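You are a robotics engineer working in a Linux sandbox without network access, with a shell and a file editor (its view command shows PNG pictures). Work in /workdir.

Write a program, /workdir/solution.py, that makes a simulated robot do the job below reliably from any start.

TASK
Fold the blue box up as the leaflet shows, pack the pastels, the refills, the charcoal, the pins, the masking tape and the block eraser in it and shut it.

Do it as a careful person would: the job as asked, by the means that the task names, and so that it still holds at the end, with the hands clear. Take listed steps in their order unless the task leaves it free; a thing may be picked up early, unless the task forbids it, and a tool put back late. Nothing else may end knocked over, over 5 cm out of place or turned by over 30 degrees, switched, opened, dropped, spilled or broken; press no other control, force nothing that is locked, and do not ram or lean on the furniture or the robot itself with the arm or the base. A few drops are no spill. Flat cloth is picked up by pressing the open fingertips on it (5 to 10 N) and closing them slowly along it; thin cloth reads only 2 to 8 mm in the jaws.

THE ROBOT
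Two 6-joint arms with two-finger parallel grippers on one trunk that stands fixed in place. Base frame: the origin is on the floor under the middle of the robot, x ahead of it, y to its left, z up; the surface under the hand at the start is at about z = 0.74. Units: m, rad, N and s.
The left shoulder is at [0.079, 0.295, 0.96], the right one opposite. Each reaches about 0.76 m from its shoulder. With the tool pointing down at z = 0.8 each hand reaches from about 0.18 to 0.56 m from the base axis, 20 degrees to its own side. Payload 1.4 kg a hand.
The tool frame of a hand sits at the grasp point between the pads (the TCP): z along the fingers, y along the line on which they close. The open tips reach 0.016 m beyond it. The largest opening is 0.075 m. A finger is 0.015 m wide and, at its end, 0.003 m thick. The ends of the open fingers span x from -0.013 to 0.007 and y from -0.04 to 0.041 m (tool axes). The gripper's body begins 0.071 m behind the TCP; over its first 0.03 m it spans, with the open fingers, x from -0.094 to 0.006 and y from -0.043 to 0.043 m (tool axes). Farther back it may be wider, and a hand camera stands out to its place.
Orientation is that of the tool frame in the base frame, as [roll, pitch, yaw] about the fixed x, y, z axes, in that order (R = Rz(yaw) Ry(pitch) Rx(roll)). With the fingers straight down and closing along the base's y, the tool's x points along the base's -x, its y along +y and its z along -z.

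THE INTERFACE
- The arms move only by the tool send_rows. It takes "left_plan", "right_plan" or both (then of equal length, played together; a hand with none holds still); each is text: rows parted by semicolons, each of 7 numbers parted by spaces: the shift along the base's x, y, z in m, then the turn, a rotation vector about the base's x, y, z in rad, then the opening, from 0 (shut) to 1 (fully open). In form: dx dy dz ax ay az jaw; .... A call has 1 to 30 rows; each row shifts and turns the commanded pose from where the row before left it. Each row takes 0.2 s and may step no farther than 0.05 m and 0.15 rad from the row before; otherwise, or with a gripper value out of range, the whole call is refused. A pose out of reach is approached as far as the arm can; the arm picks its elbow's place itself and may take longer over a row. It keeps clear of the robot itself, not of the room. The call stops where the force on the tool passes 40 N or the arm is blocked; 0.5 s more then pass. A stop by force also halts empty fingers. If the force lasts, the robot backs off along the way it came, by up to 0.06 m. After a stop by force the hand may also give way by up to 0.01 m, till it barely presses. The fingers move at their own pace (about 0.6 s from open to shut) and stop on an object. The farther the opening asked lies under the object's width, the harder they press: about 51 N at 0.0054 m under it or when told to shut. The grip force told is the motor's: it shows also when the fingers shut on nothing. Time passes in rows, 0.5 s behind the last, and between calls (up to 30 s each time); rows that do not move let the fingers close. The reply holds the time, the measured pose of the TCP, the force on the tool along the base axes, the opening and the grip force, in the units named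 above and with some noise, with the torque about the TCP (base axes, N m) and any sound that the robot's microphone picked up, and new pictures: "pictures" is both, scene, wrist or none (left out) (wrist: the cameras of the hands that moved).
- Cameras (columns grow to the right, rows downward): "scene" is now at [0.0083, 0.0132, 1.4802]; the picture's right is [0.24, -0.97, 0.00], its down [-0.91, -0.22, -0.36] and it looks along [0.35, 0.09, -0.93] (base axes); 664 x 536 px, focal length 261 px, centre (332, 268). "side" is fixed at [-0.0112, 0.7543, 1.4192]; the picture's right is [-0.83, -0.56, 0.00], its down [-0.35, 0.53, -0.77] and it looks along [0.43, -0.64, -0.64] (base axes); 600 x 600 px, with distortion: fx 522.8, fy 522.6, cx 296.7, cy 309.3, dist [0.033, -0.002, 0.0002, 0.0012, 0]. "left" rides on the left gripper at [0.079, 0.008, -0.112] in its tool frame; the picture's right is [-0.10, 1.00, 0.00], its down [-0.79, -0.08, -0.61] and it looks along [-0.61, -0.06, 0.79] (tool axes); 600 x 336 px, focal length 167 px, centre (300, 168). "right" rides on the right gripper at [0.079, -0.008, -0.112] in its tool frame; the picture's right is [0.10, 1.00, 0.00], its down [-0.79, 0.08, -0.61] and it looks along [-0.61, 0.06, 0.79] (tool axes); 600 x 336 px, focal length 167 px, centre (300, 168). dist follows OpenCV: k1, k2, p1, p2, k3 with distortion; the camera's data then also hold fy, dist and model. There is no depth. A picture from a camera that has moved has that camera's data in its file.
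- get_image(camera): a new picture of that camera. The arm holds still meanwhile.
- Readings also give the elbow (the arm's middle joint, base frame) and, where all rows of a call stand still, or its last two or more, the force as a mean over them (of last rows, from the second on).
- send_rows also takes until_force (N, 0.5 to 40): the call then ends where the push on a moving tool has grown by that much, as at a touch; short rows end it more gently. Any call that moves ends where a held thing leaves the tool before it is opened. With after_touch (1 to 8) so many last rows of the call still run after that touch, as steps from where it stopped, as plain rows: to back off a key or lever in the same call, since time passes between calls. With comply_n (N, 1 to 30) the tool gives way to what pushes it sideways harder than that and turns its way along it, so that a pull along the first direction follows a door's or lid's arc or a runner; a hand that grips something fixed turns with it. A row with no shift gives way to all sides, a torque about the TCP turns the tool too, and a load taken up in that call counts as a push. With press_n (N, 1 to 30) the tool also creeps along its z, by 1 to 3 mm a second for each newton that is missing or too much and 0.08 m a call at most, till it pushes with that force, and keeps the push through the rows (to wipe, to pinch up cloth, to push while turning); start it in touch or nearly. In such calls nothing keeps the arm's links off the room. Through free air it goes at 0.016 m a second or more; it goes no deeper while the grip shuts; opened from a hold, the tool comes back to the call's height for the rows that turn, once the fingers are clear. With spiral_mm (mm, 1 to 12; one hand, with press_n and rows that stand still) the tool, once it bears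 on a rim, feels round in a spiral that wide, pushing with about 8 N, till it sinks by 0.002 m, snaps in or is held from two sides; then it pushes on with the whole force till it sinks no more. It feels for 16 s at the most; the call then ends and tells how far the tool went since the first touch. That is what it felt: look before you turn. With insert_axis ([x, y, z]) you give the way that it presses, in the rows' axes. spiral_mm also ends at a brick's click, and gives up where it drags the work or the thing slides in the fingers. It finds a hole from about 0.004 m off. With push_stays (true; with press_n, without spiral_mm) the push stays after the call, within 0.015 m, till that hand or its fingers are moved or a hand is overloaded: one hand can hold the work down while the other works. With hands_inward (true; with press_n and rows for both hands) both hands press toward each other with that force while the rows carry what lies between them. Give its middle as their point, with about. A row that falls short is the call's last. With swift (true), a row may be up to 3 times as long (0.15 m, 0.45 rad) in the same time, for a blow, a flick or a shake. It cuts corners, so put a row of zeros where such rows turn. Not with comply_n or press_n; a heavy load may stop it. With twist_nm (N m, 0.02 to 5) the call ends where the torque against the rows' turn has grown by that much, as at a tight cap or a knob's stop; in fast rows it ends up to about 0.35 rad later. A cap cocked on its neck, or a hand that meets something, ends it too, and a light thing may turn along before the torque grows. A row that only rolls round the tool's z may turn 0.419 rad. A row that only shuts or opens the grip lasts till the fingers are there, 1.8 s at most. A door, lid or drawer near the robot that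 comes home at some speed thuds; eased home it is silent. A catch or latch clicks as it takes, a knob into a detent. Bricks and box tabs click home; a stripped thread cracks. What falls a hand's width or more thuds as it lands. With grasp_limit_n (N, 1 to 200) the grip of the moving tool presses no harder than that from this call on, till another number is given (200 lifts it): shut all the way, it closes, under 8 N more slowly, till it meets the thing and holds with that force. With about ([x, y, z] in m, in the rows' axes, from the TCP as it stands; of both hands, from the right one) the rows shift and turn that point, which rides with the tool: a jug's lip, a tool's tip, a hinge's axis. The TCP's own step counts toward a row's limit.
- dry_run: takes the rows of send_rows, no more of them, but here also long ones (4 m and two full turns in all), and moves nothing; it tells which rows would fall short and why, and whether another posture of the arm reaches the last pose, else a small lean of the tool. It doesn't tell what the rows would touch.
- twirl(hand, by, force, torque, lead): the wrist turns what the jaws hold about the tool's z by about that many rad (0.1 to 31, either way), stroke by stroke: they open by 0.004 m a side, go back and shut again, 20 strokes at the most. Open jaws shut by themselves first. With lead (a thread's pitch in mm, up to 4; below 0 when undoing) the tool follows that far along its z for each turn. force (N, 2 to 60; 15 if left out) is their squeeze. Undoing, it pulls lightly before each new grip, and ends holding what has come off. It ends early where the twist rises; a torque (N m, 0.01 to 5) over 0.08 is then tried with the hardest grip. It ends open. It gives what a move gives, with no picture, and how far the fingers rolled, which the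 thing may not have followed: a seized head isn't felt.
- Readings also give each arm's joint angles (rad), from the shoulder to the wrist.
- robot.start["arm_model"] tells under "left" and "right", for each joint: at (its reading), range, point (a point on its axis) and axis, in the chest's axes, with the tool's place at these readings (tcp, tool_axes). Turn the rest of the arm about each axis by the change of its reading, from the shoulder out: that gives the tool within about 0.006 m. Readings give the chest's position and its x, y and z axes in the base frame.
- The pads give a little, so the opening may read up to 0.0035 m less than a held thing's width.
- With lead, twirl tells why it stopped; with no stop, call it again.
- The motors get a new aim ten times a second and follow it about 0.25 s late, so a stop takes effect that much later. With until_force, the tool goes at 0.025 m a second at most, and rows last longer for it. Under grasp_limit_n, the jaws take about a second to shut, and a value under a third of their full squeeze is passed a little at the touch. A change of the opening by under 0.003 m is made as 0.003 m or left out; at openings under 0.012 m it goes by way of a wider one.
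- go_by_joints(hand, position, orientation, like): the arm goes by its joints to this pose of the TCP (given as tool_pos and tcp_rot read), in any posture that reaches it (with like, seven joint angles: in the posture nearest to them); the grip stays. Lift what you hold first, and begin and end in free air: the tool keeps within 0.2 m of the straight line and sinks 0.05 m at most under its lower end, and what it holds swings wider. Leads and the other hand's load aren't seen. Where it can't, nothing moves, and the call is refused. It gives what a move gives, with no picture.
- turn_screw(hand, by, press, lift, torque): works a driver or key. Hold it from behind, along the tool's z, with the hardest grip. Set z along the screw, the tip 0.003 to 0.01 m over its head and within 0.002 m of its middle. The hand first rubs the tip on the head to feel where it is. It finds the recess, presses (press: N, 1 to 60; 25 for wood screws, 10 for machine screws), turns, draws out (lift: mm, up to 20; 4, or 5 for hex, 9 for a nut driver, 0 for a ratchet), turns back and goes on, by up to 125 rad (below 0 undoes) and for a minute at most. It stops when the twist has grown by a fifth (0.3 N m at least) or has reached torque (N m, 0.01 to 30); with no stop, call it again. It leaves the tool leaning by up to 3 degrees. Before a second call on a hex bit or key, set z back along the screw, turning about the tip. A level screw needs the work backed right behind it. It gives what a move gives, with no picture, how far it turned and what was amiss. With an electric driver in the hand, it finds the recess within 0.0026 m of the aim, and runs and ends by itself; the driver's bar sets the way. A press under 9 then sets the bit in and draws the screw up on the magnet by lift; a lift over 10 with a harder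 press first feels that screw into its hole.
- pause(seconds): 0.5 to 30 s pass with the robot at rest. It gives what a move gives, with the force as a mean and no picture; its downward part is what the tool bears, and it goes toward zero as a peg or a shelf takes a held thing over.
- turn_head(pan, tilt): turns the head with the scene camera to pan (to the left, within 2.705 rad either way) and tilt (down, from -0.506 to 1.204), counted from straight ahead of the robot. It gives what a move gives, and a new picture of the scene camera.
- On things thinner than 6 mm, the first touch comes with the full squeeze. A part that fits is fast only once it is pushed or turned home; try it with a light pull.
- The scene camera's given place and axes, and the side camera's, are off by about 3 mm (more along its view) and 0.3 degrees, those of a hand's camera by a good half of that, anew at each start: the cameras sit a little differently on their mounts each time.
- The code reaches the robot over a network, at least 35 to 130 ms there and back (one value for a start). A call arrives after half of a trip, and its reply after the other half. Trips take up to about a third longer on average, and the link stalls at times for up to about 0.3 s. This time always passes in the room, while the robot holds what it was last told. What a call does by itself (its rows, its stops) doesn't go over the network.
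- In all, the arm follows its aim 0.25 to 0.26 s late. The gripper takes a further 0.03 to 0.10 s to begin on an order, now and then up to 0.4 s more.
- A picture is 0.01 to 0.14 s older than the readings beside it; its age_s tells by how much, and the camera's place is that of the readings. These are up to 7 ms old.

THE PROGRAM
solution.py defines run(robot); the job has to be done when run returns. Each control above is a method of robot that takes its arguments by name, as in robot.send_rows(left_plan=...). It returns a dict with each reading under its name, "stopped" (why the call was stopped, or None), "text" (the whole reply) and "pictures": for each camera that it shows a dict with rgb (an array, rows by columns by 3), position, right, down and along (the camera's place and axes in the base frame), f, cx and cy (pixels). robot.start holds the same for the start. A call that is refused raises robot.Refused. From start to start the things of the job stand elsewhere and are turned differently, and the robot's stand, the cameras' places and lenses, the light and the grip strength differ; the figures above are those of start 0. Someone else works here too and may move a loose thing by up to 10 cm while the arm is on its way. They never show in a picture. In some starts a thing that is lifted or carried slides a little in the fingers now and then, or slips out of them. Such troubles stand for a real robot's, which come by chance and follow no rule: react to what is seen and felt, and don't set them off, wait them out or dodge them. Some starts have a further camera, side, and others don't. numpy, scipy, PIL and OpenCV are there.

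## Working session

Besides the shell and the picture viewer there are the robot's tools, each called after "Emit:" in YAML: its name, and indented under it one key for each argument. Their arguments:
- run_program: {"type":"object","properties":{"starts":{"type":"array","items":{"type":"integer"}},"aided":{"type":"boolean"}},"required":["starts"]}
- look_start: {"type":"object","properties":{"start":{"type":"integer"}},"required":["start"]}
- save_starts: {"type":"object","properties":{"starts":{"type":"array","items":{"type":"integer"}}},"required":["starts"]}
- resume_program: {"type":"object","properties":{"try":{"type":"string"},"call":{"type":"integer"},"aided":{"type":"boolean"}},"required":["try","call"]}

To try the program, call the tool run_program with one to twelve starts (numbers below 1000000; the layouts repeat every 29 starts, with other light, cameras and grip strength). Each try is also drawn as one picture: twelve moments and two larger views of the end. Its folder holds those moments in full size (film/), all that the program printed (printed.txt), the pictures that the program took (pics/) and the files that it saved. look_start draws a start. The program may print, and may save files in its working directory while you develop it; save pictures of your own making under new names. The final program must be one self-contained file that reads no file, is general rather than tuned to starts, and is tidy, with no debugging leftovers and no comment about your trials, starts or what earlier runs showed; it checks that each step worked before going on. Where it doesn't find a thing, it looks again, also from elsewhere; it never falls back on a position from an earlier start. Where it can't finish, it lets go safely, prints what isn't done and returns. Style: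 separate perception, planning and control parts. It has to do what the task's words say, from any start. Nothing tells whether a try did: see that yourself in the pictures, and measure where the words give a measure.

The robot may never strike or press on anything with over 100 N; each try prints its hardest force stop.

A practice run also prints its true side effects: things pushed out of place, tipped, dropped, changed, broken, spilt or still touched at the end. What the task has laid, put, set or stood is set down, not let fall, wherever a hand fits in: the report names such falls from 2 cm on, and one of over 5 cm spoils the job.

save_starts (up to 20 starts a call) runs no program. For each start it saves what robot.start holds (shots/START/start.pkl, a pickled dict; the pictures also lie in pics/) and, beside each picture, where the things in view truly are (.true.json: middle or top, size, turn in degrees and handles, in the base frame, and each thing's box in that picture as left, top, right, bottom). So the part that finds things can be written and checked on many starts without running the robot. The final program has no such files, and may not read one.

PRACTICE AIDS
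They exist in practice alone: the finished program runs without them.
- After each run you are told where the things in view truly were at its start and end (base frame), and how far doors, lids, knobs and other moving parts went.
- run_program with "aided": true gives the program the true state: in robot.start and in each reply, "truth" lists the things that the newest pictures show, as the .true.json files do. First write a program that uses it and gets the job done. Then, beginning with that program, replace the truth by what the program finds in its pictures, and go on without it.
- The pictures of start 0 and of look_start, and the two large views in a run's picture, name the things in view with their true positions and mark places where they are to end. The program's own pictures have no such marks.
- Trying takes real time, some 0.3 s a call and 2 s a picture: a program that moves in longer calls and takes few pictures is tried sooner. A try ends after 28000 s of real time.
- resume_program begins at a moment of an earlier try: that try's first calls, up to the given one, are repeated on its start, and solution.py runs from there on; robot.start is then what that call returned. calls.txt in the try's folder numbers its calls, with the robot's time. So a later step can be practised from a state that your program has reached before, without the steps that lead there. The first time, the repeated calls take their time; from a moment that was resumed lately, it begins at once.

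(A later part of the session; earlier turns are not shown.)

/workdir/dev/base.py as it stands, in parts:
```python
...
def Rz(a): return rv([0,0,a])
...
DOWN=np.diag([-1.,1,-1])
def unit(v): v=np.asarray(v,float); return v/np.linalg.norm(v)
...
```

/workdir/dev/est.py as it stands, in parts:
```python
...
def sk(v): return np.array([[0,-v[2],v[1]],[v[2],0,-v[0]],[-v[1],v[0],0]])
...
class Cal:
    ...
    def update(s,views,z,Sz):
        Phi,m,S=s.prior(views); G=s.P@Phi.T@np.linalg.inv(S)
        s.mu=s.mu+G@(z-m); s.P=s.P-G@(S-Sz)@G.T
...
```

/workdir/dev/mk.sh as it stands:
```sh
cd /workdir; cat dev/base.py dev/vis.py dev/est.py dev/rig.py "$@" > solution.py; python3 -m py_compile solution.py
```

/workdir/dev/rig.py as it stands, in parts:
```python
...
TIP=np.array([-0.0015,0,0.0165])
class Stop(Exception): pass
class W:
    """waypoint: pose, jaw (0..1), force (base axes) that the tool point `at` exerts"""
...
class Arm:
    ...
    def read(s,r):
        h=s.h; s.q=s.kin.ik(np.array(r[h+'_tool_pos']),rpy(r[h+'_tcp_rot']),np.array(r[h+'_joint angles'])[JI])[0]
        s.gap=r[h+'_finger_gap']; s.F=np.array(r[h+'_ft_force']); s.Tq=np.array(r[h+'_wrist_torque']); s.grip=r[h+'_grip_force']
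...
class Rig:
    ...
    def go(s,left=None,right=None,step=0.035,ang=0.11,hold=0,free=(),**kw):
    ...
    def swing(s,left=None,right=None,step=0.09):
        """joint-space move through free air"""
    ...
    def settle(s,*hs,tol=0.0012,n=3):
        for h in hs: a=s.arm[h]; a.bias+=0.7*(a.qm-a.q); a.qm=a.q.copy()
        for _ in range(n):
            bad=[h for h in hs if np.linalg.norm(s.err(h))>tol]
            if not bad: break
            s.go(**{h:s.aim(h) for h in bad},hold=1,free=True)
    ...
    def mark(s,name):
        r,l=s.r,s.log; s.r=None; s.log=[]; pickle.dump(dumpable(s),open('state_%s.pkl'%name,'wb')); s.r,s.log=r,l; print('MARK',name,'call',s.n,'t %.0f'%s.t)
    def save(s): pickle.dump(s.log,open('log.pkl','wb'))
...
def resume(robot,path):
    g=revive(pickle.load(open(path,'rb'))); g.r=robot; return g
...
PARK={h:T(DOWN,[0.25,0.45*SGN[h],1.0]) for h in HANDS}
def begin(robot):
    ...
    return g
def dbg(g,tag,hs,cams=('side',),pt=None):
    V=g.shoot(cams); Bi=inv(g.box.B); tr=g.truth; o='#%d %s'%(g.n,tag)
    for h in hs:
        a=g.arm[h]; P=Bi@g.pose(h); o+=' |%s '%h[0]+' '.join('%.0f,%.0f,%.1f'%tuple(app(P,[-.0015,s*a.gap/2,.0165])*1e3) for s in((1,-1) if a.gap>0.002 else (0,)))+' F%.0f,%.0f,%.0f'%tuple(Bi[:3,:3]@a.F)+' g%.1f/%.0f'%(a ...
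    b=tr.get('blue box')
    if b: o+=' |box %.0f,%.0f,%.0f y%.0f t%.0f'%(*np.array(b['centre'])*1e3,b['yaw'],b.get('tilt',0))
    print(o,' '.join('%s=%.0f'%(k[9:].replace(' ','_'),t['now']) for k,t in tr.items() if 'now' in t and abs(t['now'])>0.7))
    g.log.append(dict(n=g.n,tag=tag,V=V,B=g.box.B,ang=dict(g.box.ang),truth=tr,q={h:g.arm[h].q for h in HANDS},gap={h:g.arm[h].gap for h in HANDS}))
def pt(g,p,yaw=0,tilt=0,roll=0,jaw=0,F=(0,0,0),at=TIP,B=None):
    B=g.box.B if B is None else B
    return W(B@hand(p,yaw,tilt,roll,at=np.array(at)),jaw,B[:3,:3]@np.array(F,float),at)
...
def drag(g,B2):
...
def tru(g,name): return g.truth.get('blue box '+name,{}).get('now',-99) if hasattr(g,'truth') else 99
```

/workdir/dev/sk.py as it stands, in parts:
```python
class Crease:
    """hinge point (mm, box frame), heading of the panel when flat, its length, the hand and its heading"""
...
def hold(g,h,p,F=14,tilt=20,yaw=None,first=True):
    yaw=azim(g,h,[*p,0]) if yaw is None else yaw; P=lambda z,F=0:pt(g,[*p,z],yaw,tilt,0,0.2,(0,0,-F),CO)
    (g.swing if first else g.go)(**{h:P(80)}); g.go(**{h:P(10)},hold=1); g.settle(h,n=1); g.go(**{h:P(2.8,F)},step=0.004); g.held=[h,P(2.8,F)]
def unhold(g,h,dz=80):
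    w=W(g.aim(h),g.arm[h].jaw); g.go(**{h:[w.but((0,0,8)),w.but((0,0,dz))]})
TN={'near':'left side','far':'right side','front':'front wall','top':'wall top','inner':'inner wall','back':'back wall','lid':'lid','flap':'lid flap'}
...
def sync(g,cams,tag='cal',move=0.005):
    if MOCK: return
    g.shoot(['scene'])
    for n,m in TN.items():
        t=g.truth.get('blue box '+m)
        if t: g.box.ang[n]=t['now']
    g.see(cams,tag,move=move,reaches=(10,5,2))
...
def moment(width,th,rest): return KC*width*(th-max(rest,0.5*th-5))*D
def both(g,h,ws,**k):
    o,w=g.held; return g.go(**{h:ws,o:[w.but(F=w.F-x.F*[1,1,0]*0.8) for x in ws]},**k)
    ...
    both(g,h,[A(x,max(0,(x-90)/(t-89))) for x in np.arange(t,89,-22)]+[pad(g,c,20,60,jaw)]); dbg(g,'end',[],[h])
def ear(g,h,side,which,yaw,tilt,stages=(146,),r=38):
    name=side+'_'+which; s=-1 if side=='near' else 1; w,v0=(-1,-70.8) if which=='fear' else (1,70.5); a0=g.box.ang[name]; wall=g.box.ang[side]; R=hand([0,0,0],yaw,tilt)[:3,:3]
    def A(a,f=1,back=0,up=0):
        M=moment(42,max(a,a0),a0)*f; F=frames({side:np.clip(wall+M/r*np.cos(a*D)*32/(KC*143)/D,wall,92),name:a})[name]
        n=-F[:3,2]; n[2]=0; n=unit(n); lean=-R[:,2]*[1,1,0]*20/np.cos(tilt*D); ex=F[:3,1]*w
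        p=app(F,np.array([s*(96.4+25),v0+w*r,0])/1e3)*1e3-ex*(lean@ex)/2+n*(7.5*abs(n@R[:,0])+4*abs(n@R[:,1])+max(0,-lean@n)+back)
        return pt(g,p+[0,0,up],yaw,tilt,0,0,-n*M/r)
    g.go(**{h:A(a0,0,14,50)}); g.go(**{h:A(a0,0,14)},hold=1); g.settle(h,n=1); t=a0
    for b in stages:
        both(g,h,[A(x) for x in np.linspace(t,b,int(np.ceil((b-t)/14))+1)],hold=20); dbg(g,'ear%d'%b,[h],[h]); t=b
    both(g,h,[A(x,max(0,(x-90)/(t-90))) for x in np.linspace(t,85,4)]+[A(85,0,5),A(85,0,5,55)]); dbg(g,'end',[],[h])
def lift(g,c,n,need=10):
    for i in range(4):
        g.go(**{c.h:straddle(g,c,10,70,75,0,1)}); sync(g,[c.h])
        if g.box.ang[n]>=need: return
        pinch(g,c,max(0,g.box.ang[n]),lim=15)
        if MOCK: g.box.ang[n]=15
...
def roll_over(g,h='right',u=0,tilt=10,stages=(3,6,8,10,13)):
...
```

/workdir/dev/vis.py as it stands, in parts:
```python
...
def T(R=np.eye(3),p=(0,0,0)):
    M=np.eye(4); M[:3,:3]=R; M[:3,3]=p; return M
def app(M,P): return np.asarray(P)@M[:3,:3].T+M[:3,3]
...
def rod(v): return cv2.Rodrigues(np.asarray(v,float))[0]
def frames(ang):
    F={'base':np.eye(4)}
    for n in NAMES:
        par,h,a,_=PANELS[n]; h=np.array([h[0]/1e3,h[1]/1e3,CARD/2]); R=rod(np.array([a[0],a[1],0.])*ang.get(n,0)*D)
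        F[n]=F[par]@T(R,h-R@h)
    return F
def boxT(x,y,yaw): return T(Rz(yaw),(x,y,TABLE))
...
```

Emit:
resume_program:
  try: "028_start5"
  call: 104
  aided: true

```text
start 5: the program crashed; ended at 259 s after 100 calls; force stops 1, the hardest at 40 N; side effects: postbox is still touched; postbox inner is still touched; picture: runs/031_start5/film.png
truly, at the start (base frame, m): blue box middle [0.441, -0.107, 0.741], turned 6.0 degrees; pastels middle [0.598, 0.316, 0.753], turned 93.0 degrees; blue box inside top [0.441, -0.105, 0.743], turned 6.0 degrees; refills middle [0.484, -0.518, 0.753], turned 32.0 degrees; charcoal middle [0.513, 0.318, 0.753], turned 83.0 degrees; pins middle [0.444, -0.443, 0.753], turned 22.0 degrees; masking tape middle [0.428, 0.32, 0.754], turned 92.0 degrees; block eraser middle [0.404, -0.368, 0.753], turned 31.0 degrees; cork pad middle [0.444, -0.443, 0.742], turned 28.0 degrees; felt pad middle [0.513, 0.318, 0.742], turned 89.0 degrees; square button middle [0.58, -0.585, 0.748], turned -90.0 degrees; rocker button middle [0.58, -0.53, 0.748], turned -90.0 degrees; blue box lid flap middle [0.413, 0.17, 0.741], turned to 0.0 degrees (shut 90.0, open 0.0); handset back shell middle [0.553, -0.74, 0.75], turned -90.0 degrees; big round button middle [0.63, -0.585, 0.748], turned -90.0 degrees; square button middle [0.63, -0.53, 0.748], turned -90.0 degrees
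truly, at the end (base frame, m): blue box middle [0.389, -0.073, 0.741], turned 6.0 degrees; pastels middle [0.598, 0.316, 0.753], turned 93.0 degrees; blue box inside top [0.388, -0.072, 0.743], turned 6.0 degrees; refills middle [0.484, -0.518, 0.753], turned 32.0 degrees; charcoal middle [0.513, 0.318, 0.753], turned 83.0 degrees; pins middle [0.444, -0.443, 0.753], turned 22.0 degrees; masking tape middle [0.428, 0.32, 0.754], turned 92.0 degrees; block eraser middle [0.404, -0.368, 0.753], turned 31.0 degrees; blue box inner wall middle [0.403, -0.203, 0.768], turned to 71.0 degrees (shut 90.0, open 0.0); blue box wall top middle [0.402, -0.197, 0.744], turned to 10.7 degrees (shut 90.0, open 0.0); blue box back wall middle [0.378, 0.024, 0.742], turned to 0.2 degrees (shut 90.0, open 0.0); blue box front wall middle [0.399, -0.17, 0.742], turned to 2.2 degrees (shut 90.0, open 0.0); blue box right back ear middle [0.472, 0.01, 0.776], turned to 83.9 degrees (shut 90.0, open 0.0); blue box left side middle [0.29, -0.084, 0.765], turned to 82.6 degrees (shut 90.0, open 0.0); blue box left back ear middle [0.28, 0.013, 0.765], turned to 1.6 degrees (shut 90.0, open 0.0); blue box left front ear middle [0.301, -0.183, 0.765], turned to 0.5 degrees (shut 90.0, open 0.0)
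truly, parts that move: blue box lid flap turns from 90 (shut) to 0 (open) degrees: 0 at the start, 0 to 0 on the way, 0 at the end; blue box back wall turns from 90 (shut) to 0 (open) degrees: 0.2 at the start, -1 to 1.8 on the way, 0.2 at the end; blue box left back ear turns from 90 (shut) to 0 (open) degrees: 0 at the start, -16.8 to 11.1 on the way, 1.6 at the end; blue box left front ear turns from 90 (shut) to 0 (open) degrees: 0 at the start, -16.8 to 1.4 on the way, 0.5 at the end; blue box right back ear turns from 90 (shut) to 0 (open) degrees: 0.1 at the start, -17.9 to 146.7 on the way, 83.9 at the end; blue box left side turns from 90 (shut) to 0 (open) degrees: 23.8 at the start, 18.4 to 142.1 on the way, 82.6 at the end; blue box lid turns from 90 (shut) to 0 (open) degrees: -0 at the start, -0.3 to -0 on the way, -0.3 at the end; blue box right side turns from 90 (shut) to 0 (open) degrees: 11.6 at the start, 8.9 to 142.6 on the way, 70.8 at the end
_wall=1 right_front_ear=9
#166 ear146 |l -95,53,27.5 F-9,11,3 g0.0/40 |box 375,-105,742 y0 t0 left_back_ear=11 front_wall=1 left_side=104 left_front_ear=1 back_wall=-1 right_front_ear=9
#168 end |box 380,-103,741 y-2 t0 left_back_ear=2 left_side=83 right_front_ear=9
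MARK ears call 170 t 223
#179 pinch |r 2,-124,1.1 2,-174,-1.1 F-3,-1,15 g50.4/12 |box 379,-106,742 y-2 t0 right_front_ear=9 right_side=73 left_side=83
#181 rolled |r 1,-124,2.4 1,-157,32.9 F-2,-6,12 g44.8/5 |box 379,-106,742 y-2 t0 inner_wall=39 wall_top=12 right_front_ear=10 right_side=71 left_side=83 right_back_ear=84
#183 rest |box 379,-101,742 y-2 t0 inner_wall=14 right_front_ear=10 right_side=71 left_side=83
#192 inner box 384.6 -98.8 -1.9 inner=14 near=84 near_bear=2 far=71 far_fear=10 far_bear=84 r126/220
MARK inner call 192 t 247
#197 roll3 |r -1,-141,46.3 F2,-6,-7 g0.0/38 |box 379,-101,743 y-2 t2 inner_wall=48 wall_top=16 back_wall=2 front_wall=2 right_back_ear=84 left_side=83 left_back_ear=2
#200 roll6 |r 16,-114,38.4 23,-139,17.3 F-2,-29,14 g33.9/0 |box 387,-85,741 y4 t0 inner_wall=66 wall_top=12 front_wall=2 right_back_ear=84 left_side=83 left_back_ear=2
#203 roll8 |r 24,-97,35.8 29,-128,25.7 F2,-30,11 g33.0/0 |box 389,-73,741 y6 t0 inner_wall=71 wall_top=11 front_wall=2 right_back_ear=84 left_side=83 left_back_ear=2
   STOP 204 stopped in row 3 (left hand): the force on the tool passed its limit at 40 N (the readings []
Traceback (most recent call last):
  File "solution.py", line 549, in run
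    roll_over(g); g.mark('front')
    ~~~~~~~~~^^^
  File "solution.py", line 532, in roll_over
    both(g,h,P[i:j+1],step=0.012); dbg(g,'roll%d'%j,[h],[h,'scene']); i=j+1
    ~~~~^^^^^^^^^^^^^^^^^^^^^^^^^
  File "solution.py", line 484, in both
    o,w=g.held; return g.go(**{h:ws,o:[w.but(F=w.F-x.F*[1,1,0]*0.8) for x in ws]},**k)
                       ~~~~^^^^^^^^^^^^^^^^^^^^^^^^^^^^^^^^^^^^^^^^^^^^^^^^^^^^^^^^^^^
  File "solution.py", line 310, in go
    return s.send(rows,hold,free,**kw)
           ~~~~~~^^^^^^^^^^^^^^^^^^^^^
  File "solution.py", line 323, in send
    raise Stop(r['stopped'] or short)
<run_path>.Stop: stopped in row 3 (left hand): the force on the tool passed its limit at 40 N (the readings are from after the stop); the commanded pose is now the measured one
```

```bash
cd /workdir; head -16 runs/031_start5/printed.txt | cut -c1-190; python3 dev/view.py 031 3 420 right,left ear1 roll3 roll6
```

```text
#113 held |r -60,-51,29.8 -15,-50,31.7 F-5,-1,9 g45.1/2 |box 372,-104,741 y0 t0 left_front_ear=-17 left_side=142 left_back_ear=-17
#115 end |box 372,-104,741 y0 t0 left_front_ear=-4 left_side=83 left_back_ear=-4 right_side=12
#124 held |r 17,-49,28.0 62,-49,27.4 F4,-2,9 g45.4/2 |box 373,-105,741 y0 t0 right_front_ear=-18 right_side=143 right_back_ear=-18 left_back_ear=-4
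#126 end |box 373,-105,741 y0 t0 right_front_ear=-5 right_side=83 left_back_ear=-4 right_back_ear=-5 left_side=83
#128 walls box 369.3 -103.1 -0.1 near=83 near_bear=-4 far=84 far_fear=-5 far_bear=-5 r164/246
MARK walls call 128 t 152
#134 ear146 |r 95,-65,36.5 F1,-13,6 g0.0/43 |box 373,-104,743 y0 t1 right_front_ear=25 back_wall=2 right_side=104 front_wall=-5 right_back_ear=-5 left_back_ear=-4 wall_top=2 left_side=83
#136 end |box 373,-105,741 y0 t0 right_front_ear=9 left_back_ear=-4 right_back_ear=-5 left_side=83 wall_top=1 right_side=83
#142 ear146 |r -86,-39,30.8 F2,1,-2 g0.0/44 |box 373,-106,741 y0 t0 left_side=108 left_back_ear=-4 right_back_ear=-5 right_side=83
#144 end |box 375,-107,741 y0 t0 left_front_ear=1 left_back_ear=-4 right_back_ear=-5 left_side=83 right_side=83
#152 fears box 376.9 -102.8 0.6 near=83 near_fear=1 near_bear=-3 far=83 far_fear=9 far_bear=-5 l137/258
#158 ear146 |l 77,38,35.9 F-5,6,1 g0.0/41 |box 374,-105,741 y0 t0 right_back_ear=147 right_side=73 left_side=83 left_front_ear=1 inner_wall=1
#160 end |box 374,-105,741 y0 t0 right_back_ear=84 left_side=83 left_front_ear=1 inner_wall=1 right_front_ear=9
#166 ear146 |l -95,53,27.5 F-9,11,3 g0.0/40 |box 375,-105,742 y0 t0 left_back_ear=11 front_wall=1 left_side=104 left_front_ear=1 back_wall=-1 right_front_ear=9
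#168 end |box 380,-103,741 y-2 t0 left_back_ear=2 left_side=83 right_front_ear=9
MARK ears call 170 t 223
/workdir/runs/031_start5 6
```

View /workdir/tmp/a.png

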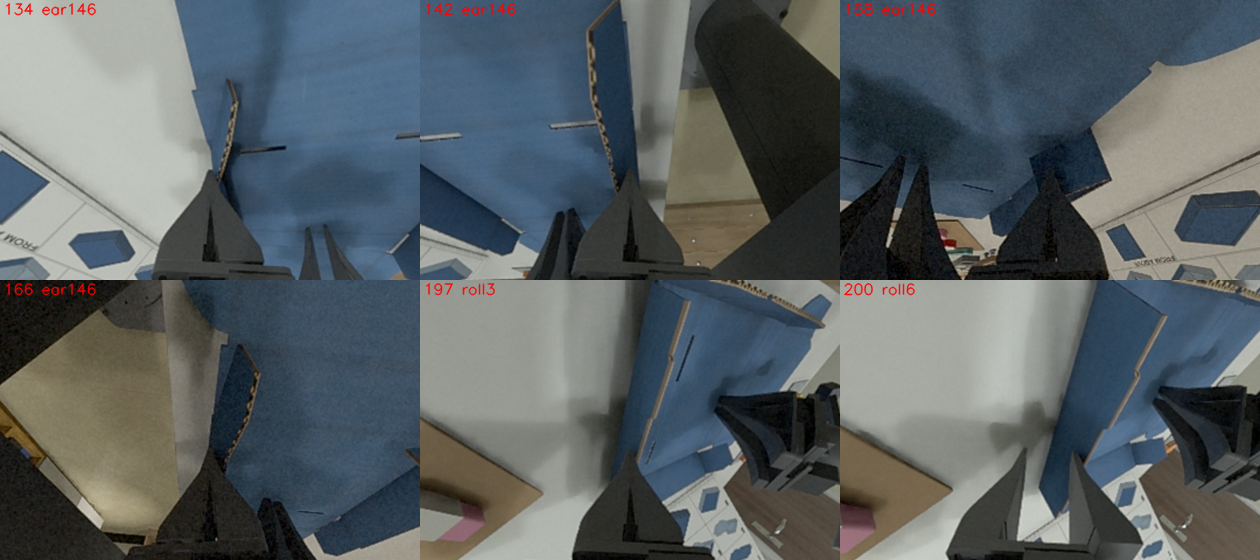

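```bash
cd /workdir; python3 - <<'E'
s=open('dev/sk.py').read()
a=s.index('def ear('); b=s.index('def lift(')
s=s[:a]+'''def aimed(yaw,lean):
    up=unit([*lean[:2],1]); ax=np.cross([0,0,1],up); return rod(ax*np.arccos(up[2])/max(np.linalg.norm(ax),1e-9))@Rz(yaw*D)@DOWN
def section(t): return np.array([[x,y,-t] for x in(-7.5-0.45*t,7.5) for y in(-3-0.28*t,3+0.28*t)])
def ear(g,h,side,which,yaw,tilt,stages=(146,),r=47,low=11):
    name=side+'_'+which; s=-1 if side=='near' else 1; w,v0=(-1,-70.8) if which=='fear' else (1,70.5); a0=g.box.ang[name]; wall=g.box.ang[side]; r=r if w<0 else r-4
    def A(a,f=1,back=0,up=0):
        M=moment(42,max(a,a0),a0)*f; F=frames({side:wall+4*f*max(0,np.cos(a*D)),name:a})[name]; n=-F[:3,2]; flat=unit(n*[1,1,0])
        R=aimed(yaw,-np.tan(tilt*D)*np.array([np.cos(yaw*D),np.sin(yaw*D)])+[0.42*flat[0],0])
        p=app(F,np.array([s*(96.4+low),v0+w*r,0])/1e3)*1e3; p[2]=max(12,p[2]-4)
        p=p+flat*(back-(np.r_[section(0),section((46-p[2])/-R[2,2])]@R.T@n).min())+[0,0,up]
        return W(g.box.B@T(R,p/1e3-R@TIP),0,g.box.B[:3,:3]@(-flat*M/r))
    g.go(**{h:A(a0,0,12,55)}); g.go(**{h:A(a0,0,12)},hold=1); g.settle(h,n=1); t=a0
    for b in stages:
        both(g,h,[A(x) for x in np.linspace(t,b,int(np.ceil((b-t)/14))+1)],hold=20*(b>130)); dbg(g,'ear%d'%b,[h],[h]); t=b
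    both(g,h,[A(x,max(0,(x-90)/(t-90))) for x in np.linspace(t,85,4)]+[A(85,0,5),A(85,0,5,55)]); dbg(g,'end',[],[h])
    if not MOCK and tru(g,TN[name])<60 and tru(g,TN[name])!=-99: raise Stop('ear')
'''+s[b:]
open('dev/sk.py','w').write(s)
s=open('dev/rig.py').read()
s=s.replace("for k,t in tr.items() if 'now' in t and abs(t['now'])>0.7))","for k,t in tr.items() if 'now' in t and abs(t['now']-SEEN.get(k,0))>2.5)); SEEN.update({k:t['now'] for k,t in tr.items() if 'now' in t and abs(t['now']-SEEN.get(k,0))>2.5})").replace("def dbg(","SEEN={}\ndef dbg(")
open('dev/rig.py','w').write(s)
E
cat > dev/e21.py <<'E'
MOCK=globals().get('MOCK',False)
def run(robot):
    if MOCK: g=begin(robot); drag(g,boxT(0.375,g.box.B[1,3],0)); g.box.ang.update(near=83,far=83); hold(g,'left',(0,52),23,38,-70)
    else: g=resume(robot,'/workdir/runs/031_start5/state_walls.pkl')
    def did(**k):
        if MOCK: g.box.ang.update(k)
    try:
        ear(g,'right','far','fear',80,20,(40,146)); ear(g,'right','near','fear',90,20,(40,146)); did(far_fear=87,near_fear=87)
        unhold(g,'left'); g.go(left=pt(g,[0,160,100],-60,20,0,0)); hold(g,'right',(0,-45),20,32,70,first=False); sync(g,['left'])
        ear(g,'left','far','bear',-70,30); ear(g,'left','near','bear',-90,20); did(far_bear=87,near_bear=87)
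        unhold(g,'right'); g.swing(left=PARK['left']); g.mark('ears')
        lift(g,Crease('inner wall',(0,-127.9),-90,44.7,'right',0),'inner'); hold(g,'left',(0,35),23,30,-70); sync(g,['right'],'inner'); g.mark('inner')
        roll_over(g); g.mark('front')
    except Stop as e: print('Stop',str(e)[:80])
    finally: g.save()
E
python3 dev/mock.py dev/sk.py,dev/e21.py 5 && bash dev/mk.sh dev/sk.py dev/e21.py
```

```text
5 y-107 t16   FAIL IK short right 0.0822 [ 0.1129  1.3443  0.3038  1.5359  1.2093 -1.3389] @['run:124', 'ear:86']
```

```bash
cd /workdir && ls dev && wc -l dev/*.py && cat dev/base.py dev/rig.py
```

```text
base.py
base0.py
e1.py
e10.py
e11.py
e12.py
e13.py
e14.py
e15.py
e16.py
e17.py
e18.py
e19.py
e2.py
e20.py
e21.py
e3.py
e4.py
e5.py
e6.py
e7.py
e8.py
e9.py
est.py
mk.sh
mock.py
mont.py
off.py
rig.py
sk.py
view.py
vis.py
   41 dev/base.py
   82 dev/base0.py
   18 dev/e1.py
   13 dev/e10.py
   19 dev/e11.py
   38 dev/e12.py
   10 dev/e13.py
   25 dev/e14.py
   11 dev/e15.py
   18 dev/e16.py
   13 dev/e17.py
   11 dev/e18.py
   15 dev/e19.py
   19 dev/e2.py
   10 dev/e20.py
   15 dev/e21.py
   15 dev/e3.py
   15 dev/e4.py
   16 dev/e5.py
   17 dev/e6.py
   18 dev/e7.py
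   21 dev/e8.py
   15 dev/e9.py
   98 dev/est.py
   48 dev/mock.py
   19 dev/mont.py
   23 dev/off.py
  167 dev/rig.py
  115 dev/sk.py
   26 dev/view.py
  118 dev/vis.py
 1089 total
import numpy as np, cv2, pickle, time
from scipy.spatial.transform import Rotation as Rot
from scipy.optimize import least_squares
np.set_printoptions(precision=4, suppress=True, linewidth=200)
D=np.pi/180
def rv(v): return Rot.from_rotvec(v).as_matrix()
def Rx(a): return rv([a,0,0])
def Ry(a): return rv([0,a,0])
def Rz(a): return rv([0,0,a])
def logR(R): return Rot.from_matrix(R).as_rotvec()
def rpy(a): return Rot.from_euler('xyz',a).as_matrix()
DOWN=np.diag([-1.,1,-1])
def unit(v): v=np.asarray(v,float); return v/np.linalg.norm(v)
JI=[0,1,3,4,5,6]
class Kin:
    def __init__(s,m,chest,axes):
        A=np.array(axes).T; c=np.array(chest)
        s.at=np.array(m['at'])[JI]; s.rng=np.array(m['range'])[JI]
        s.pt=np.array(m['point'])[JI]@A.T+c; ax=np.array(m['axis'])[JI]@A.T
        s.ax=ax/np.linalg.norm(ax,axis=1)[:,None]
        s.p=A@np.array(m['tcp'])+c; s.R=Rot.from_matrix(A@np.array(m['tool_axes']).T).as_matrix()
    def fk(s,q,full=False):
        R=np.eye(3); t=np.zeros(3); P=[];A=[]
        for i in range(6):
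            P.append(R@s.pt[i]+t); A.append(R@s.ax[i])
            Ri=cv2.Rodrigues(s.ax[i]*(q[i]-s.at[i]))[0]
            t=R@(s.pt[i]-Ri@s.pt[i])+t; R=R@Ri
        p=R@s.p+t
        return (p,R@s.R,np.array(P),np.array(A)) if full else (p,R@s.R)
    def jac(s,q):
        p,R,P,A=s.fk(q,True)
        return p,R,np.vstack([np.cross(A,p-P).T,A.T])
    def ik(s,p,R,q0=None,n=60):
        q=np.array(s.at if q0 is None else q0,float)
        for i in range(n):
            pp,RR,J=s.jac(q)
            e=np.r_[p-pp,0.2*cv2.Rodrigues(R@RR.T)[0].ravel()]; J[3:]*=0.2
            if np.linalg.norm(e)<2e-5: break
            d=np.linalg.solve(J.T@J+2e-5*np.eye(6),J.T@e)
            q=np.clip(q+d*min(1,0.4/max(abs(d).max(),1e-9)),s.rng[:,0],s.rng[:,1])
        return q,np.linalg.norm(e)
PLAY=np.array([1.2,4.8,3.3,14,11.5,10.5])*1e-3
KP=np.array([200,350,250,19,10.5,9.])
TIP=np.array([-0.0015,0,0.0165])
class Stop(Exception): pass
class W:
    """waypoint: pose, jaw (0..1), force (base axes) that the tool point `at` exerts"""
    def __init__(s,G=None,jaw=None,F=(0,0,0),at=TIP): s.G=G; s.jaw=jaw; s.F=np.array(F,float); s.at=np.array(at)
    def wrench(s,G): return np.r_[s.F,np.cross(G[:3,:3]@s.at,s.F)]
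    def but(s,d=(0,0,0),jaw=None,F=None): return W(T(p=np.array(d)/1e3)@s.G,s.jaw if jaw is None else jaw,s.F if F is None else F,s.at)
def way(x): return x if isinstance(x,W) else W(*x) if isinstance(x,tuple) else W(x)
class Arm:
    def __init__(s,kin,h,r):
        s.kin=kin; s.h=h; s.read(r); s.bias=np.zeros(6); s.jaw=min(1,s.gap/0.075); s.rebase()
    def rebase(s): s.qd=s.q.copy(); s.qc=s.q.copy(); s.qm=s.q.copy(); s.qf=s.q.copy(); s.goal=None; s.load=np.zeros(6)
    def read(s,r):
        h=s.h; s.q=s.kin.ik(np.array(r[h+'_tool_pos']),rpy(r[h+'_tcp_rot']),np.array(r[h+'_joint angles'])[JI])[0]
        s.gap=r[h+'_finger_gap']; s.F=np.array(r[h+'_ft_force']); s.Tq=np.array(r[h+'_wrist_torque']); s.grip=r[h+'_grip_force']
    def row(s,qd,jaw,load=np.zeros(6)):
        d=qd-s.qm; s.qf=np.where(abs(d)>3e-4,qd+s.bias+PLAY*np.clip(d/0.0015,-1,1),s.qf)
        qc=np.clip(s.qf+(s.kin.jac(qd)[2].T@load/KP if load.any() else 0),s.kin.rng[:,0]+0.002,s.kin.rng[:,1]-0.002)
        p0,R0=s.kin.fk(s.qc); p1,R1=s.kin.fk(qc)
        s.qc=qc; s.qd=qd; s.qm=np.clip(s.qm,s.qf-s.bias-PLAY,s.qf-s.bias+PLAY); s.jaw=jaw; s.load=load
        return np.r_[p1-p0,logR(R1@R0.T),jaw]
def lerp(A,B,t): return T(rod(logR(B[:3,:3]@A[:3,:3].T)*t)@A[:3,:3],A[:3,3]+(B[:3,3]-A[:3,3])*t)
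class Rig:
    def __init__(s,robot):
        s.r=robot; st=robot.start; s.log=[]; s.n=0; s.t=0; s.kp=[]
        s.kin={h:Kin(st['arm_model'][h],st['chest position'],st['chest axes']) for h in HANDS}
        s.arm={h:Arm(s.kin[h],h,st) for h in HANDS}; s.cal=Cal(s.kin); s.box=None
    def pose(s,h): return s.cal.true(h,s.arm[h].q)
    def aim(s,h): a=s.arm[h]; return s.cal.true(h,a.qd) if a.goal is None else a.goal
    def took(s,r):
        s.n+=1; s.t=r.get('time_s',s.t)
        if 'left_tool_pos' in r:
            for a in s.arm.values(): a.read(r)
        for k,v in r.items():
            if 'sound' in k or 'heard' in k: print('   SOUND',s.n,k,v)
        return r
    def go(s,left=None,right=None,step=0.035,ang=0.11,hold=0,free=(),**kw):
        P={h:[way(x) for x in (w if isinstance(w,list) else [w])] for h,w in(('left',left),('right',right)) if w is not None}
        rows={h:[] for h in P}
        for i in range(max(len(w) for w in P.values())):
            seg={}; k=1
            for h,ws in P.items():
                w=ws[min(i,len(ws)-1)]; A=s.aim(h); G=A if w.G is None else w.G; a=s.arm[h]; seg[h]=(A,G,a.jaw,a.jaw if w.jaw is None else w.jaw,a.load,w.wrench(G))
                k=max(k,int(np.ceil(max(np.linalg.norm(G[:3,3]-A[:3,3])/step,np.linalg.norm(logR(G[:3,:3]@A[:3,:3].T))/ang,np.linalg.norm(w.F-a.load[:3])/8)-1e-6)))
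            for h,(A,G,j0,j1,l0,l1) in seg.items():
                a=s.arm[h]; a.goal=G
                for t in np.arange(1,k+1)/k:
                    q,e=s.cal.joints(h,lerp(A,G,t),a.qd)
                    if e>1e-3: raise RuntimeError('IK short %s %.4f %s'%(h,e,q))
                    rows[h].append(a.row(q,j0+(j1-j0)*t,l0+(l1-l0)*t))
        return s.send(rows,hold,free,**kw)
    def send(s,rows,hold=0,free=(),**kw):
        for h in rows: rows[h]+=[np.r_[np.zeros(6),s.arm[h].jaw]]*hold
        R2={h:[] for h in rows}
        for rr in zip(*rows.values()):
            k=int(np.ceil(max(max(np.linalg.norm(r[:3])/0.0495,np.linalg.norm(r[3:6])/0.149,1e-3) for r in rr)))
            for h,r in zip(rows,rr): R2[h]+=[np.r_[r[:6]/k,r[6]]]*k
        for a in range(0,len(next(iter(R2.values()))),30):
            r=s.took(s.r.send_rows(**{h+'_plan':'; '.join(' '.join('%.5f'%x for x in row) for row in rr[a:a+30]) for h,rr in R2.items()},**kw))
            short=[v for k,v in r.items() if 'out of reach' in k]
            if r['stopped'] or short:
                print('   STOP',s.n,(r['stopped'] or '')[:90],short)
                for h in rows: s.arm[h].rebase()
                raise Stop(r['stopped'] or short)
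        for h in rows:
            a=s.arm[h]; s.kp.append(np.r_[a.qc-a.q,a.kin.jac(a.q)[2].T@np.r_[a.F,a.Tq]])
            if free is True or h in free: a=s.arm[h]; a.bias+=0.7*(a.qm-a.q); a.qm=a.q.copy()
        return True
    def swing(s,left=None,right=None,step=0.09):
        """joint-space move through free air"""
        W={h:(way(w).G,s.arm[h].jaw if way(w).jaw is None else way(w).jaw) for h,w in(('left',left),('right',right)) if w is not None}; Q={}
        for h,(G,j) in W.items():
            Q[h],e=s.cal.joints(h,G,s.kin[h].seed(G)); s.arm[h].goal=G
            if e>1e-3: raise RuntimeError('IK short swing %s %.4f %s'%(h,e,Q[h]))
        k=max(1,int(np.ceil(max(abs(Q[h]-s.arm[h].qd).max() for h in W)/step))); rows={}
        for h in W: a=s.arm[h]; q0=a.qd.copy(); rows[h]=[a.row(q0+(Q[h]-q0)*t,W[h][1]) for t in np.arange(1,k+1)/k]
        return s.send(rows,2)
    def err(s,h): A=s.aim(h); P=s.pose(h); return app(P,TIP)-app(A,TIP)
    def settle(s,*hs,tol=0.0012,n=3):
        for h in hs: a=s.arm[h]; a.bias+=0.7*(a.qm-a.q); a.qm=a.q.copy()
        for _ in range(n):
            bad=[h for h in hs if np.linalg.norm(s.err(h))>tol]
            if not bad: break
            s.go(**{h:s.aim(h) for h in bad},hold=1,free=True)
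    def shoot(s,cams,loose=1):
        out=[]
        for n in cams:
            r=s.took(s.r.get_image(camera=n)); s.truth={t['name']:t for t in r.get('truth',[])}
            out.append(s.cal.view(n,r['pictures'][n],s.arm[n].q if n in HANDS else None,loose))
        return out
    def see(s,cams,tag='',loose=1,**kw):
        V=s.shoot(cams,loose); pre=(s.box.B.copy(),dict(s.box.ang),s.cal.mu.copy(),s.cal.P.copy()); fit_box(s.cal,V,s.box,**kw)
        tag!='cal' and print('#%d'%s.n,tag,s.box.text(),' '.join('%s%d/%d'%(v['name'][0],v['n'],v['all']) for v in V))
        s.log.append(dict(n=s.n,tag=tag,V=[{k:(x if k!='c' else {a:b for a,b in x.items() if a[0]!='_'}) for k,x in v.items()} for v in V],pre=pre,B=s.box.B,ang=dict(s.box.ang),truth=s.truth,q={h:s.arm[h].q for h in HANDS},gap={h:s.arm[h].gap for h in HANDS}))
        return V
    def snap(s,cams,tag=''):
        V=s.shoot(cams); print('#%d'%s.n,tag,'TRUTH',' '.join('%s=%.0f'%(k[9:],t['now']) for k,t in s.truth.items() if 'now' in t and abs(t['now'])>0.7),s.truth.get('blue box',{}).get('centre'),s.truth.get('blue box',{}).get('yaw'),s.truth.get('blue box',{}).get('tilt'))
        s.log.append(dict(n=s.n,tag=tag,V=V,B=s.box.B,ang=dict(s.box.ang),truth=s.truth,q={h:s.arm[h].q for h in HANDS},gap={h:s.arm[h].gap for h in HANDS}))
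    def show(s,tag,*hs):
        for h in hs or HANDS:
            a=s.arm[h]; Bi=inv(s.box.B); print('#%d'%s.n,tag,h[0],'tip',np.round(app(Bi@s.pose(h),TIP)*1e3,1),'err',np.round(Bi[:3,:3]@s.err(h)*1e3,1),'F',np.round(Bi[:3,:3]@a.F,1),'gap %.1f grip %.0f'%(a.gap*1e3,a.grip))
    def mark(s,name):
        r,l=s.r,s.log; s.r=None; s.log=[]; pickle.dump(dumpable(s),open('state_%s.pkl'%name,'wb')); s.r,s.log=r,l; print('MARK',name,'call',s.n,'t %.0f'%s.t)
    def save(s): pickle.dump(s.log,open('log.pkl','wb'))
def dumpable(o):
    if type(o).__name__ in('Rig','Arm','Kin','Cal','Box','W'): return ('@',type(o).__name__,dumpable(o.__dict__))
    if isinstance(o,dict): return {k:dumpable(v) for k,v in o.items()}
    if isinstance(o,list): return [dumpable(v) for v in o]
    return o
def revive(o):
    if isinstance(o,tuple) and len(o)==3 and isinstance(o[0],str) and o[0]=='@':
        x=object.__new__(globals()[o[1]]); x.__dict__.update(revive(o[2])); return x
    if isinstance(o,dict): return {k:revive(v) for k,v in o.items()}
    if isinstance(o,list): return [revive(v) for v in o]
    return o
def resume(robot,path):
    g=revive(pickle.load(open(path,'rb'))); g.r=robot; return g
def _seed(s,G):
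    w=app(G,[-0.044,0,-0.167])-s.pt[0]; az=np.arctan2(w[1],w[0]); a0=np.arctan2(*(s.pt[3]-s.pt[0])[1::-1])
    return np.array([s.at[0]+(az-a0)*s.ax[0][2],0.7,1.5,0.6,1.57,0.])
Kin.seed=_seed
SGN={'left':1,'right':-1}
def hand(p,yaw=0,tilt=0,roll=0,spin=0,at=TIP):
    """fingers lean by tilt toward heading yaw; at = tool point put on p (mm)"""
    R=Rz(yaw*D)@Ry(-tilt*D)@Rx(roll*D)@Rz(spin*D)@DOWN; return T(R,np.array(p)/1e3-R@at)
PARK={h:T(DOWN,[0.25,0.45*SGN[h],1.0]) for h in HANDS}
def begin(robot):
    g=Rig(robot)
    g.swing(**{h:(PARK[h],1) for h in HANDS}); g.took(robot.turn_head(pan=0,tilt=1.1))
    v=g.shoot(['scene'])[0]; sc,x,y,yaw=find_blank(v); g.box=Box(x,y,yaw); g.see(['scene'],'blank %.2f'%sc)
    for k,(u,v,z,tilt,spin) in enumerate([(-20,110,120,15,0),(-60,90,80,30,40),(10,120,70,20,-35)]):
        G={}
        for h in HANDS:
            p=app(g.box.B,np.array([u,40+v*SGN[h]*1.2,z])/1e3); az=np.arctan2(p[1]-0.3*SGN[h],p[0]-0.06)/D
            G[h]=hand(p*1e3,az,tilt,0,-spin*SGN[h])
        g.swing(**G); g.see(['left','right'],'cal',move=1e-4,reaches=(25,15,8,4,2) if k==0 else (8,4,2))
    return g
SEEN={}
def dbg(g,tag,hs,cams=('side',),pt=None):
    V=g.shoot(cams); Bi=inv(g.box.B); tr=g.truth; o='#%d %s'%(g.n,tag)
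    for h in hs:
        a=g.arm[h]; P=Bi@g.pose(h); o+=' |%s '%h[0]+' '.join('%.0f,%.0f,%.1f'%tuple(app(P,[-.0015,s*a.gap/2,.0165])*1e3) for s in((1,-1) if a.gap>0.002 else (0,)))+' F%.0f,%.0f,%.0f'%tuple(Bi[:3,:3]@a.F)+' g%.1f/%.0f'%(a.gap*1e3,a.grip)
    b=tr.get('blue box')
    if b: o+=' |box %.0f,%.0f,%.0f y%.0f t%.0f'%(*np.array(b['centre'])*1e3,b['yaw'],b.get('tilt',0))
    print(o,' '.join('%s=%.0f'%(k[9:].replace(' ','_'),t['now']) for k,t in tr.items() if 'now' in t and abs(t['now']-SEEN.get(k,0))>2.5)); SEEN.update({k:t['now'] for k,t in tr.items() if 'now' in t and abs(t['now']-SEEN.get(k,0))>2.5})
    g.log.append(dict(n=g.n,tag=tag,V=V,B=g.box.B,ang=dict(g.box.ang),truth=tr,q={h:g.arm[h].q for h in HANDS},gap={h:g.arm[h].gap for h in HANDS}))
def pt(g,p,yaw=0,tilt=0,roll=0,jaw=0,F=(0,0,0),at=TIP,B=None):
    B=g.box.B if B is None else B
    return W(B@hand(p,yaw,tilt,roll,at=np.array(at)),jaw,B[:3,:3]@np.array(F,float),at)
def where(g,h,at=TIP): return app(inv(g.box.B)@g.pose(h),at)*1e3
def azim(g,h,p,B=None):
    B=g.box.B if B is None else B; x=app(B,np.array(p)/1e3)
    return (np.arctan2(x[1]-0.3*SGN[h],x[0]-0.06)-np.arctan2(B[1,0],B[0,0]))/D
CO=np.array([0.006,0,0.0165])
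def drag(g,B2):
    for it in range(3):
        B=g.box.B; d=inv(B2)@B
        if np.linalg.norm(d[:2,3])<0.006 and abs(d[1,0])<0.025: break
        spots={'left':[-50,225],'right':[-50,-100]}
        P=lambda B,z,F:{h:pt(g,spots[h]+[z],azim(g,h,spots[h]+[0],B),10,0,0.2,F(h),CO,B) for h in HANDS}; Z=lambda h:(0,0,0)
        pull=lambda h:np.r_[3.5*unit(app(inv(B)@B2,np.r_[spots[h],0]/1e3)-np.r_[spots[h],0]/1e3)[:2],-6]
        (g.go if it else g.swing)(**P(B,25,Z)); g.go(**P(B,8,Z),hold=1); g.settle(*HANDS,n=1); g.go(**P(B,2.8,lambda h:(0,0,-6)),step=0.004)
        g.go(**{h:[P(lerp(B,B2,t),2.8,pull)[h] for t in(0.02,0.5,1)]+[P(B2,2.8,lambda h:(0,0,-6))[h],P(B2,15,Z)[h]] for h in HANDS},step=0.012)
        g.go(**P(B2,70,Z),hold=1); g.box.B=B2; g.see(['scene'],'cal',move=0.02,reaches=(30,16,8,4),learn=False); g.see(['left','right'],'drag',move=0.005,reaches=(8,4,2))
def tru(g,name): return g.truth.get('blue box '+name,{}).get('now',-99) if hasattr(g,'truth') else 99
```

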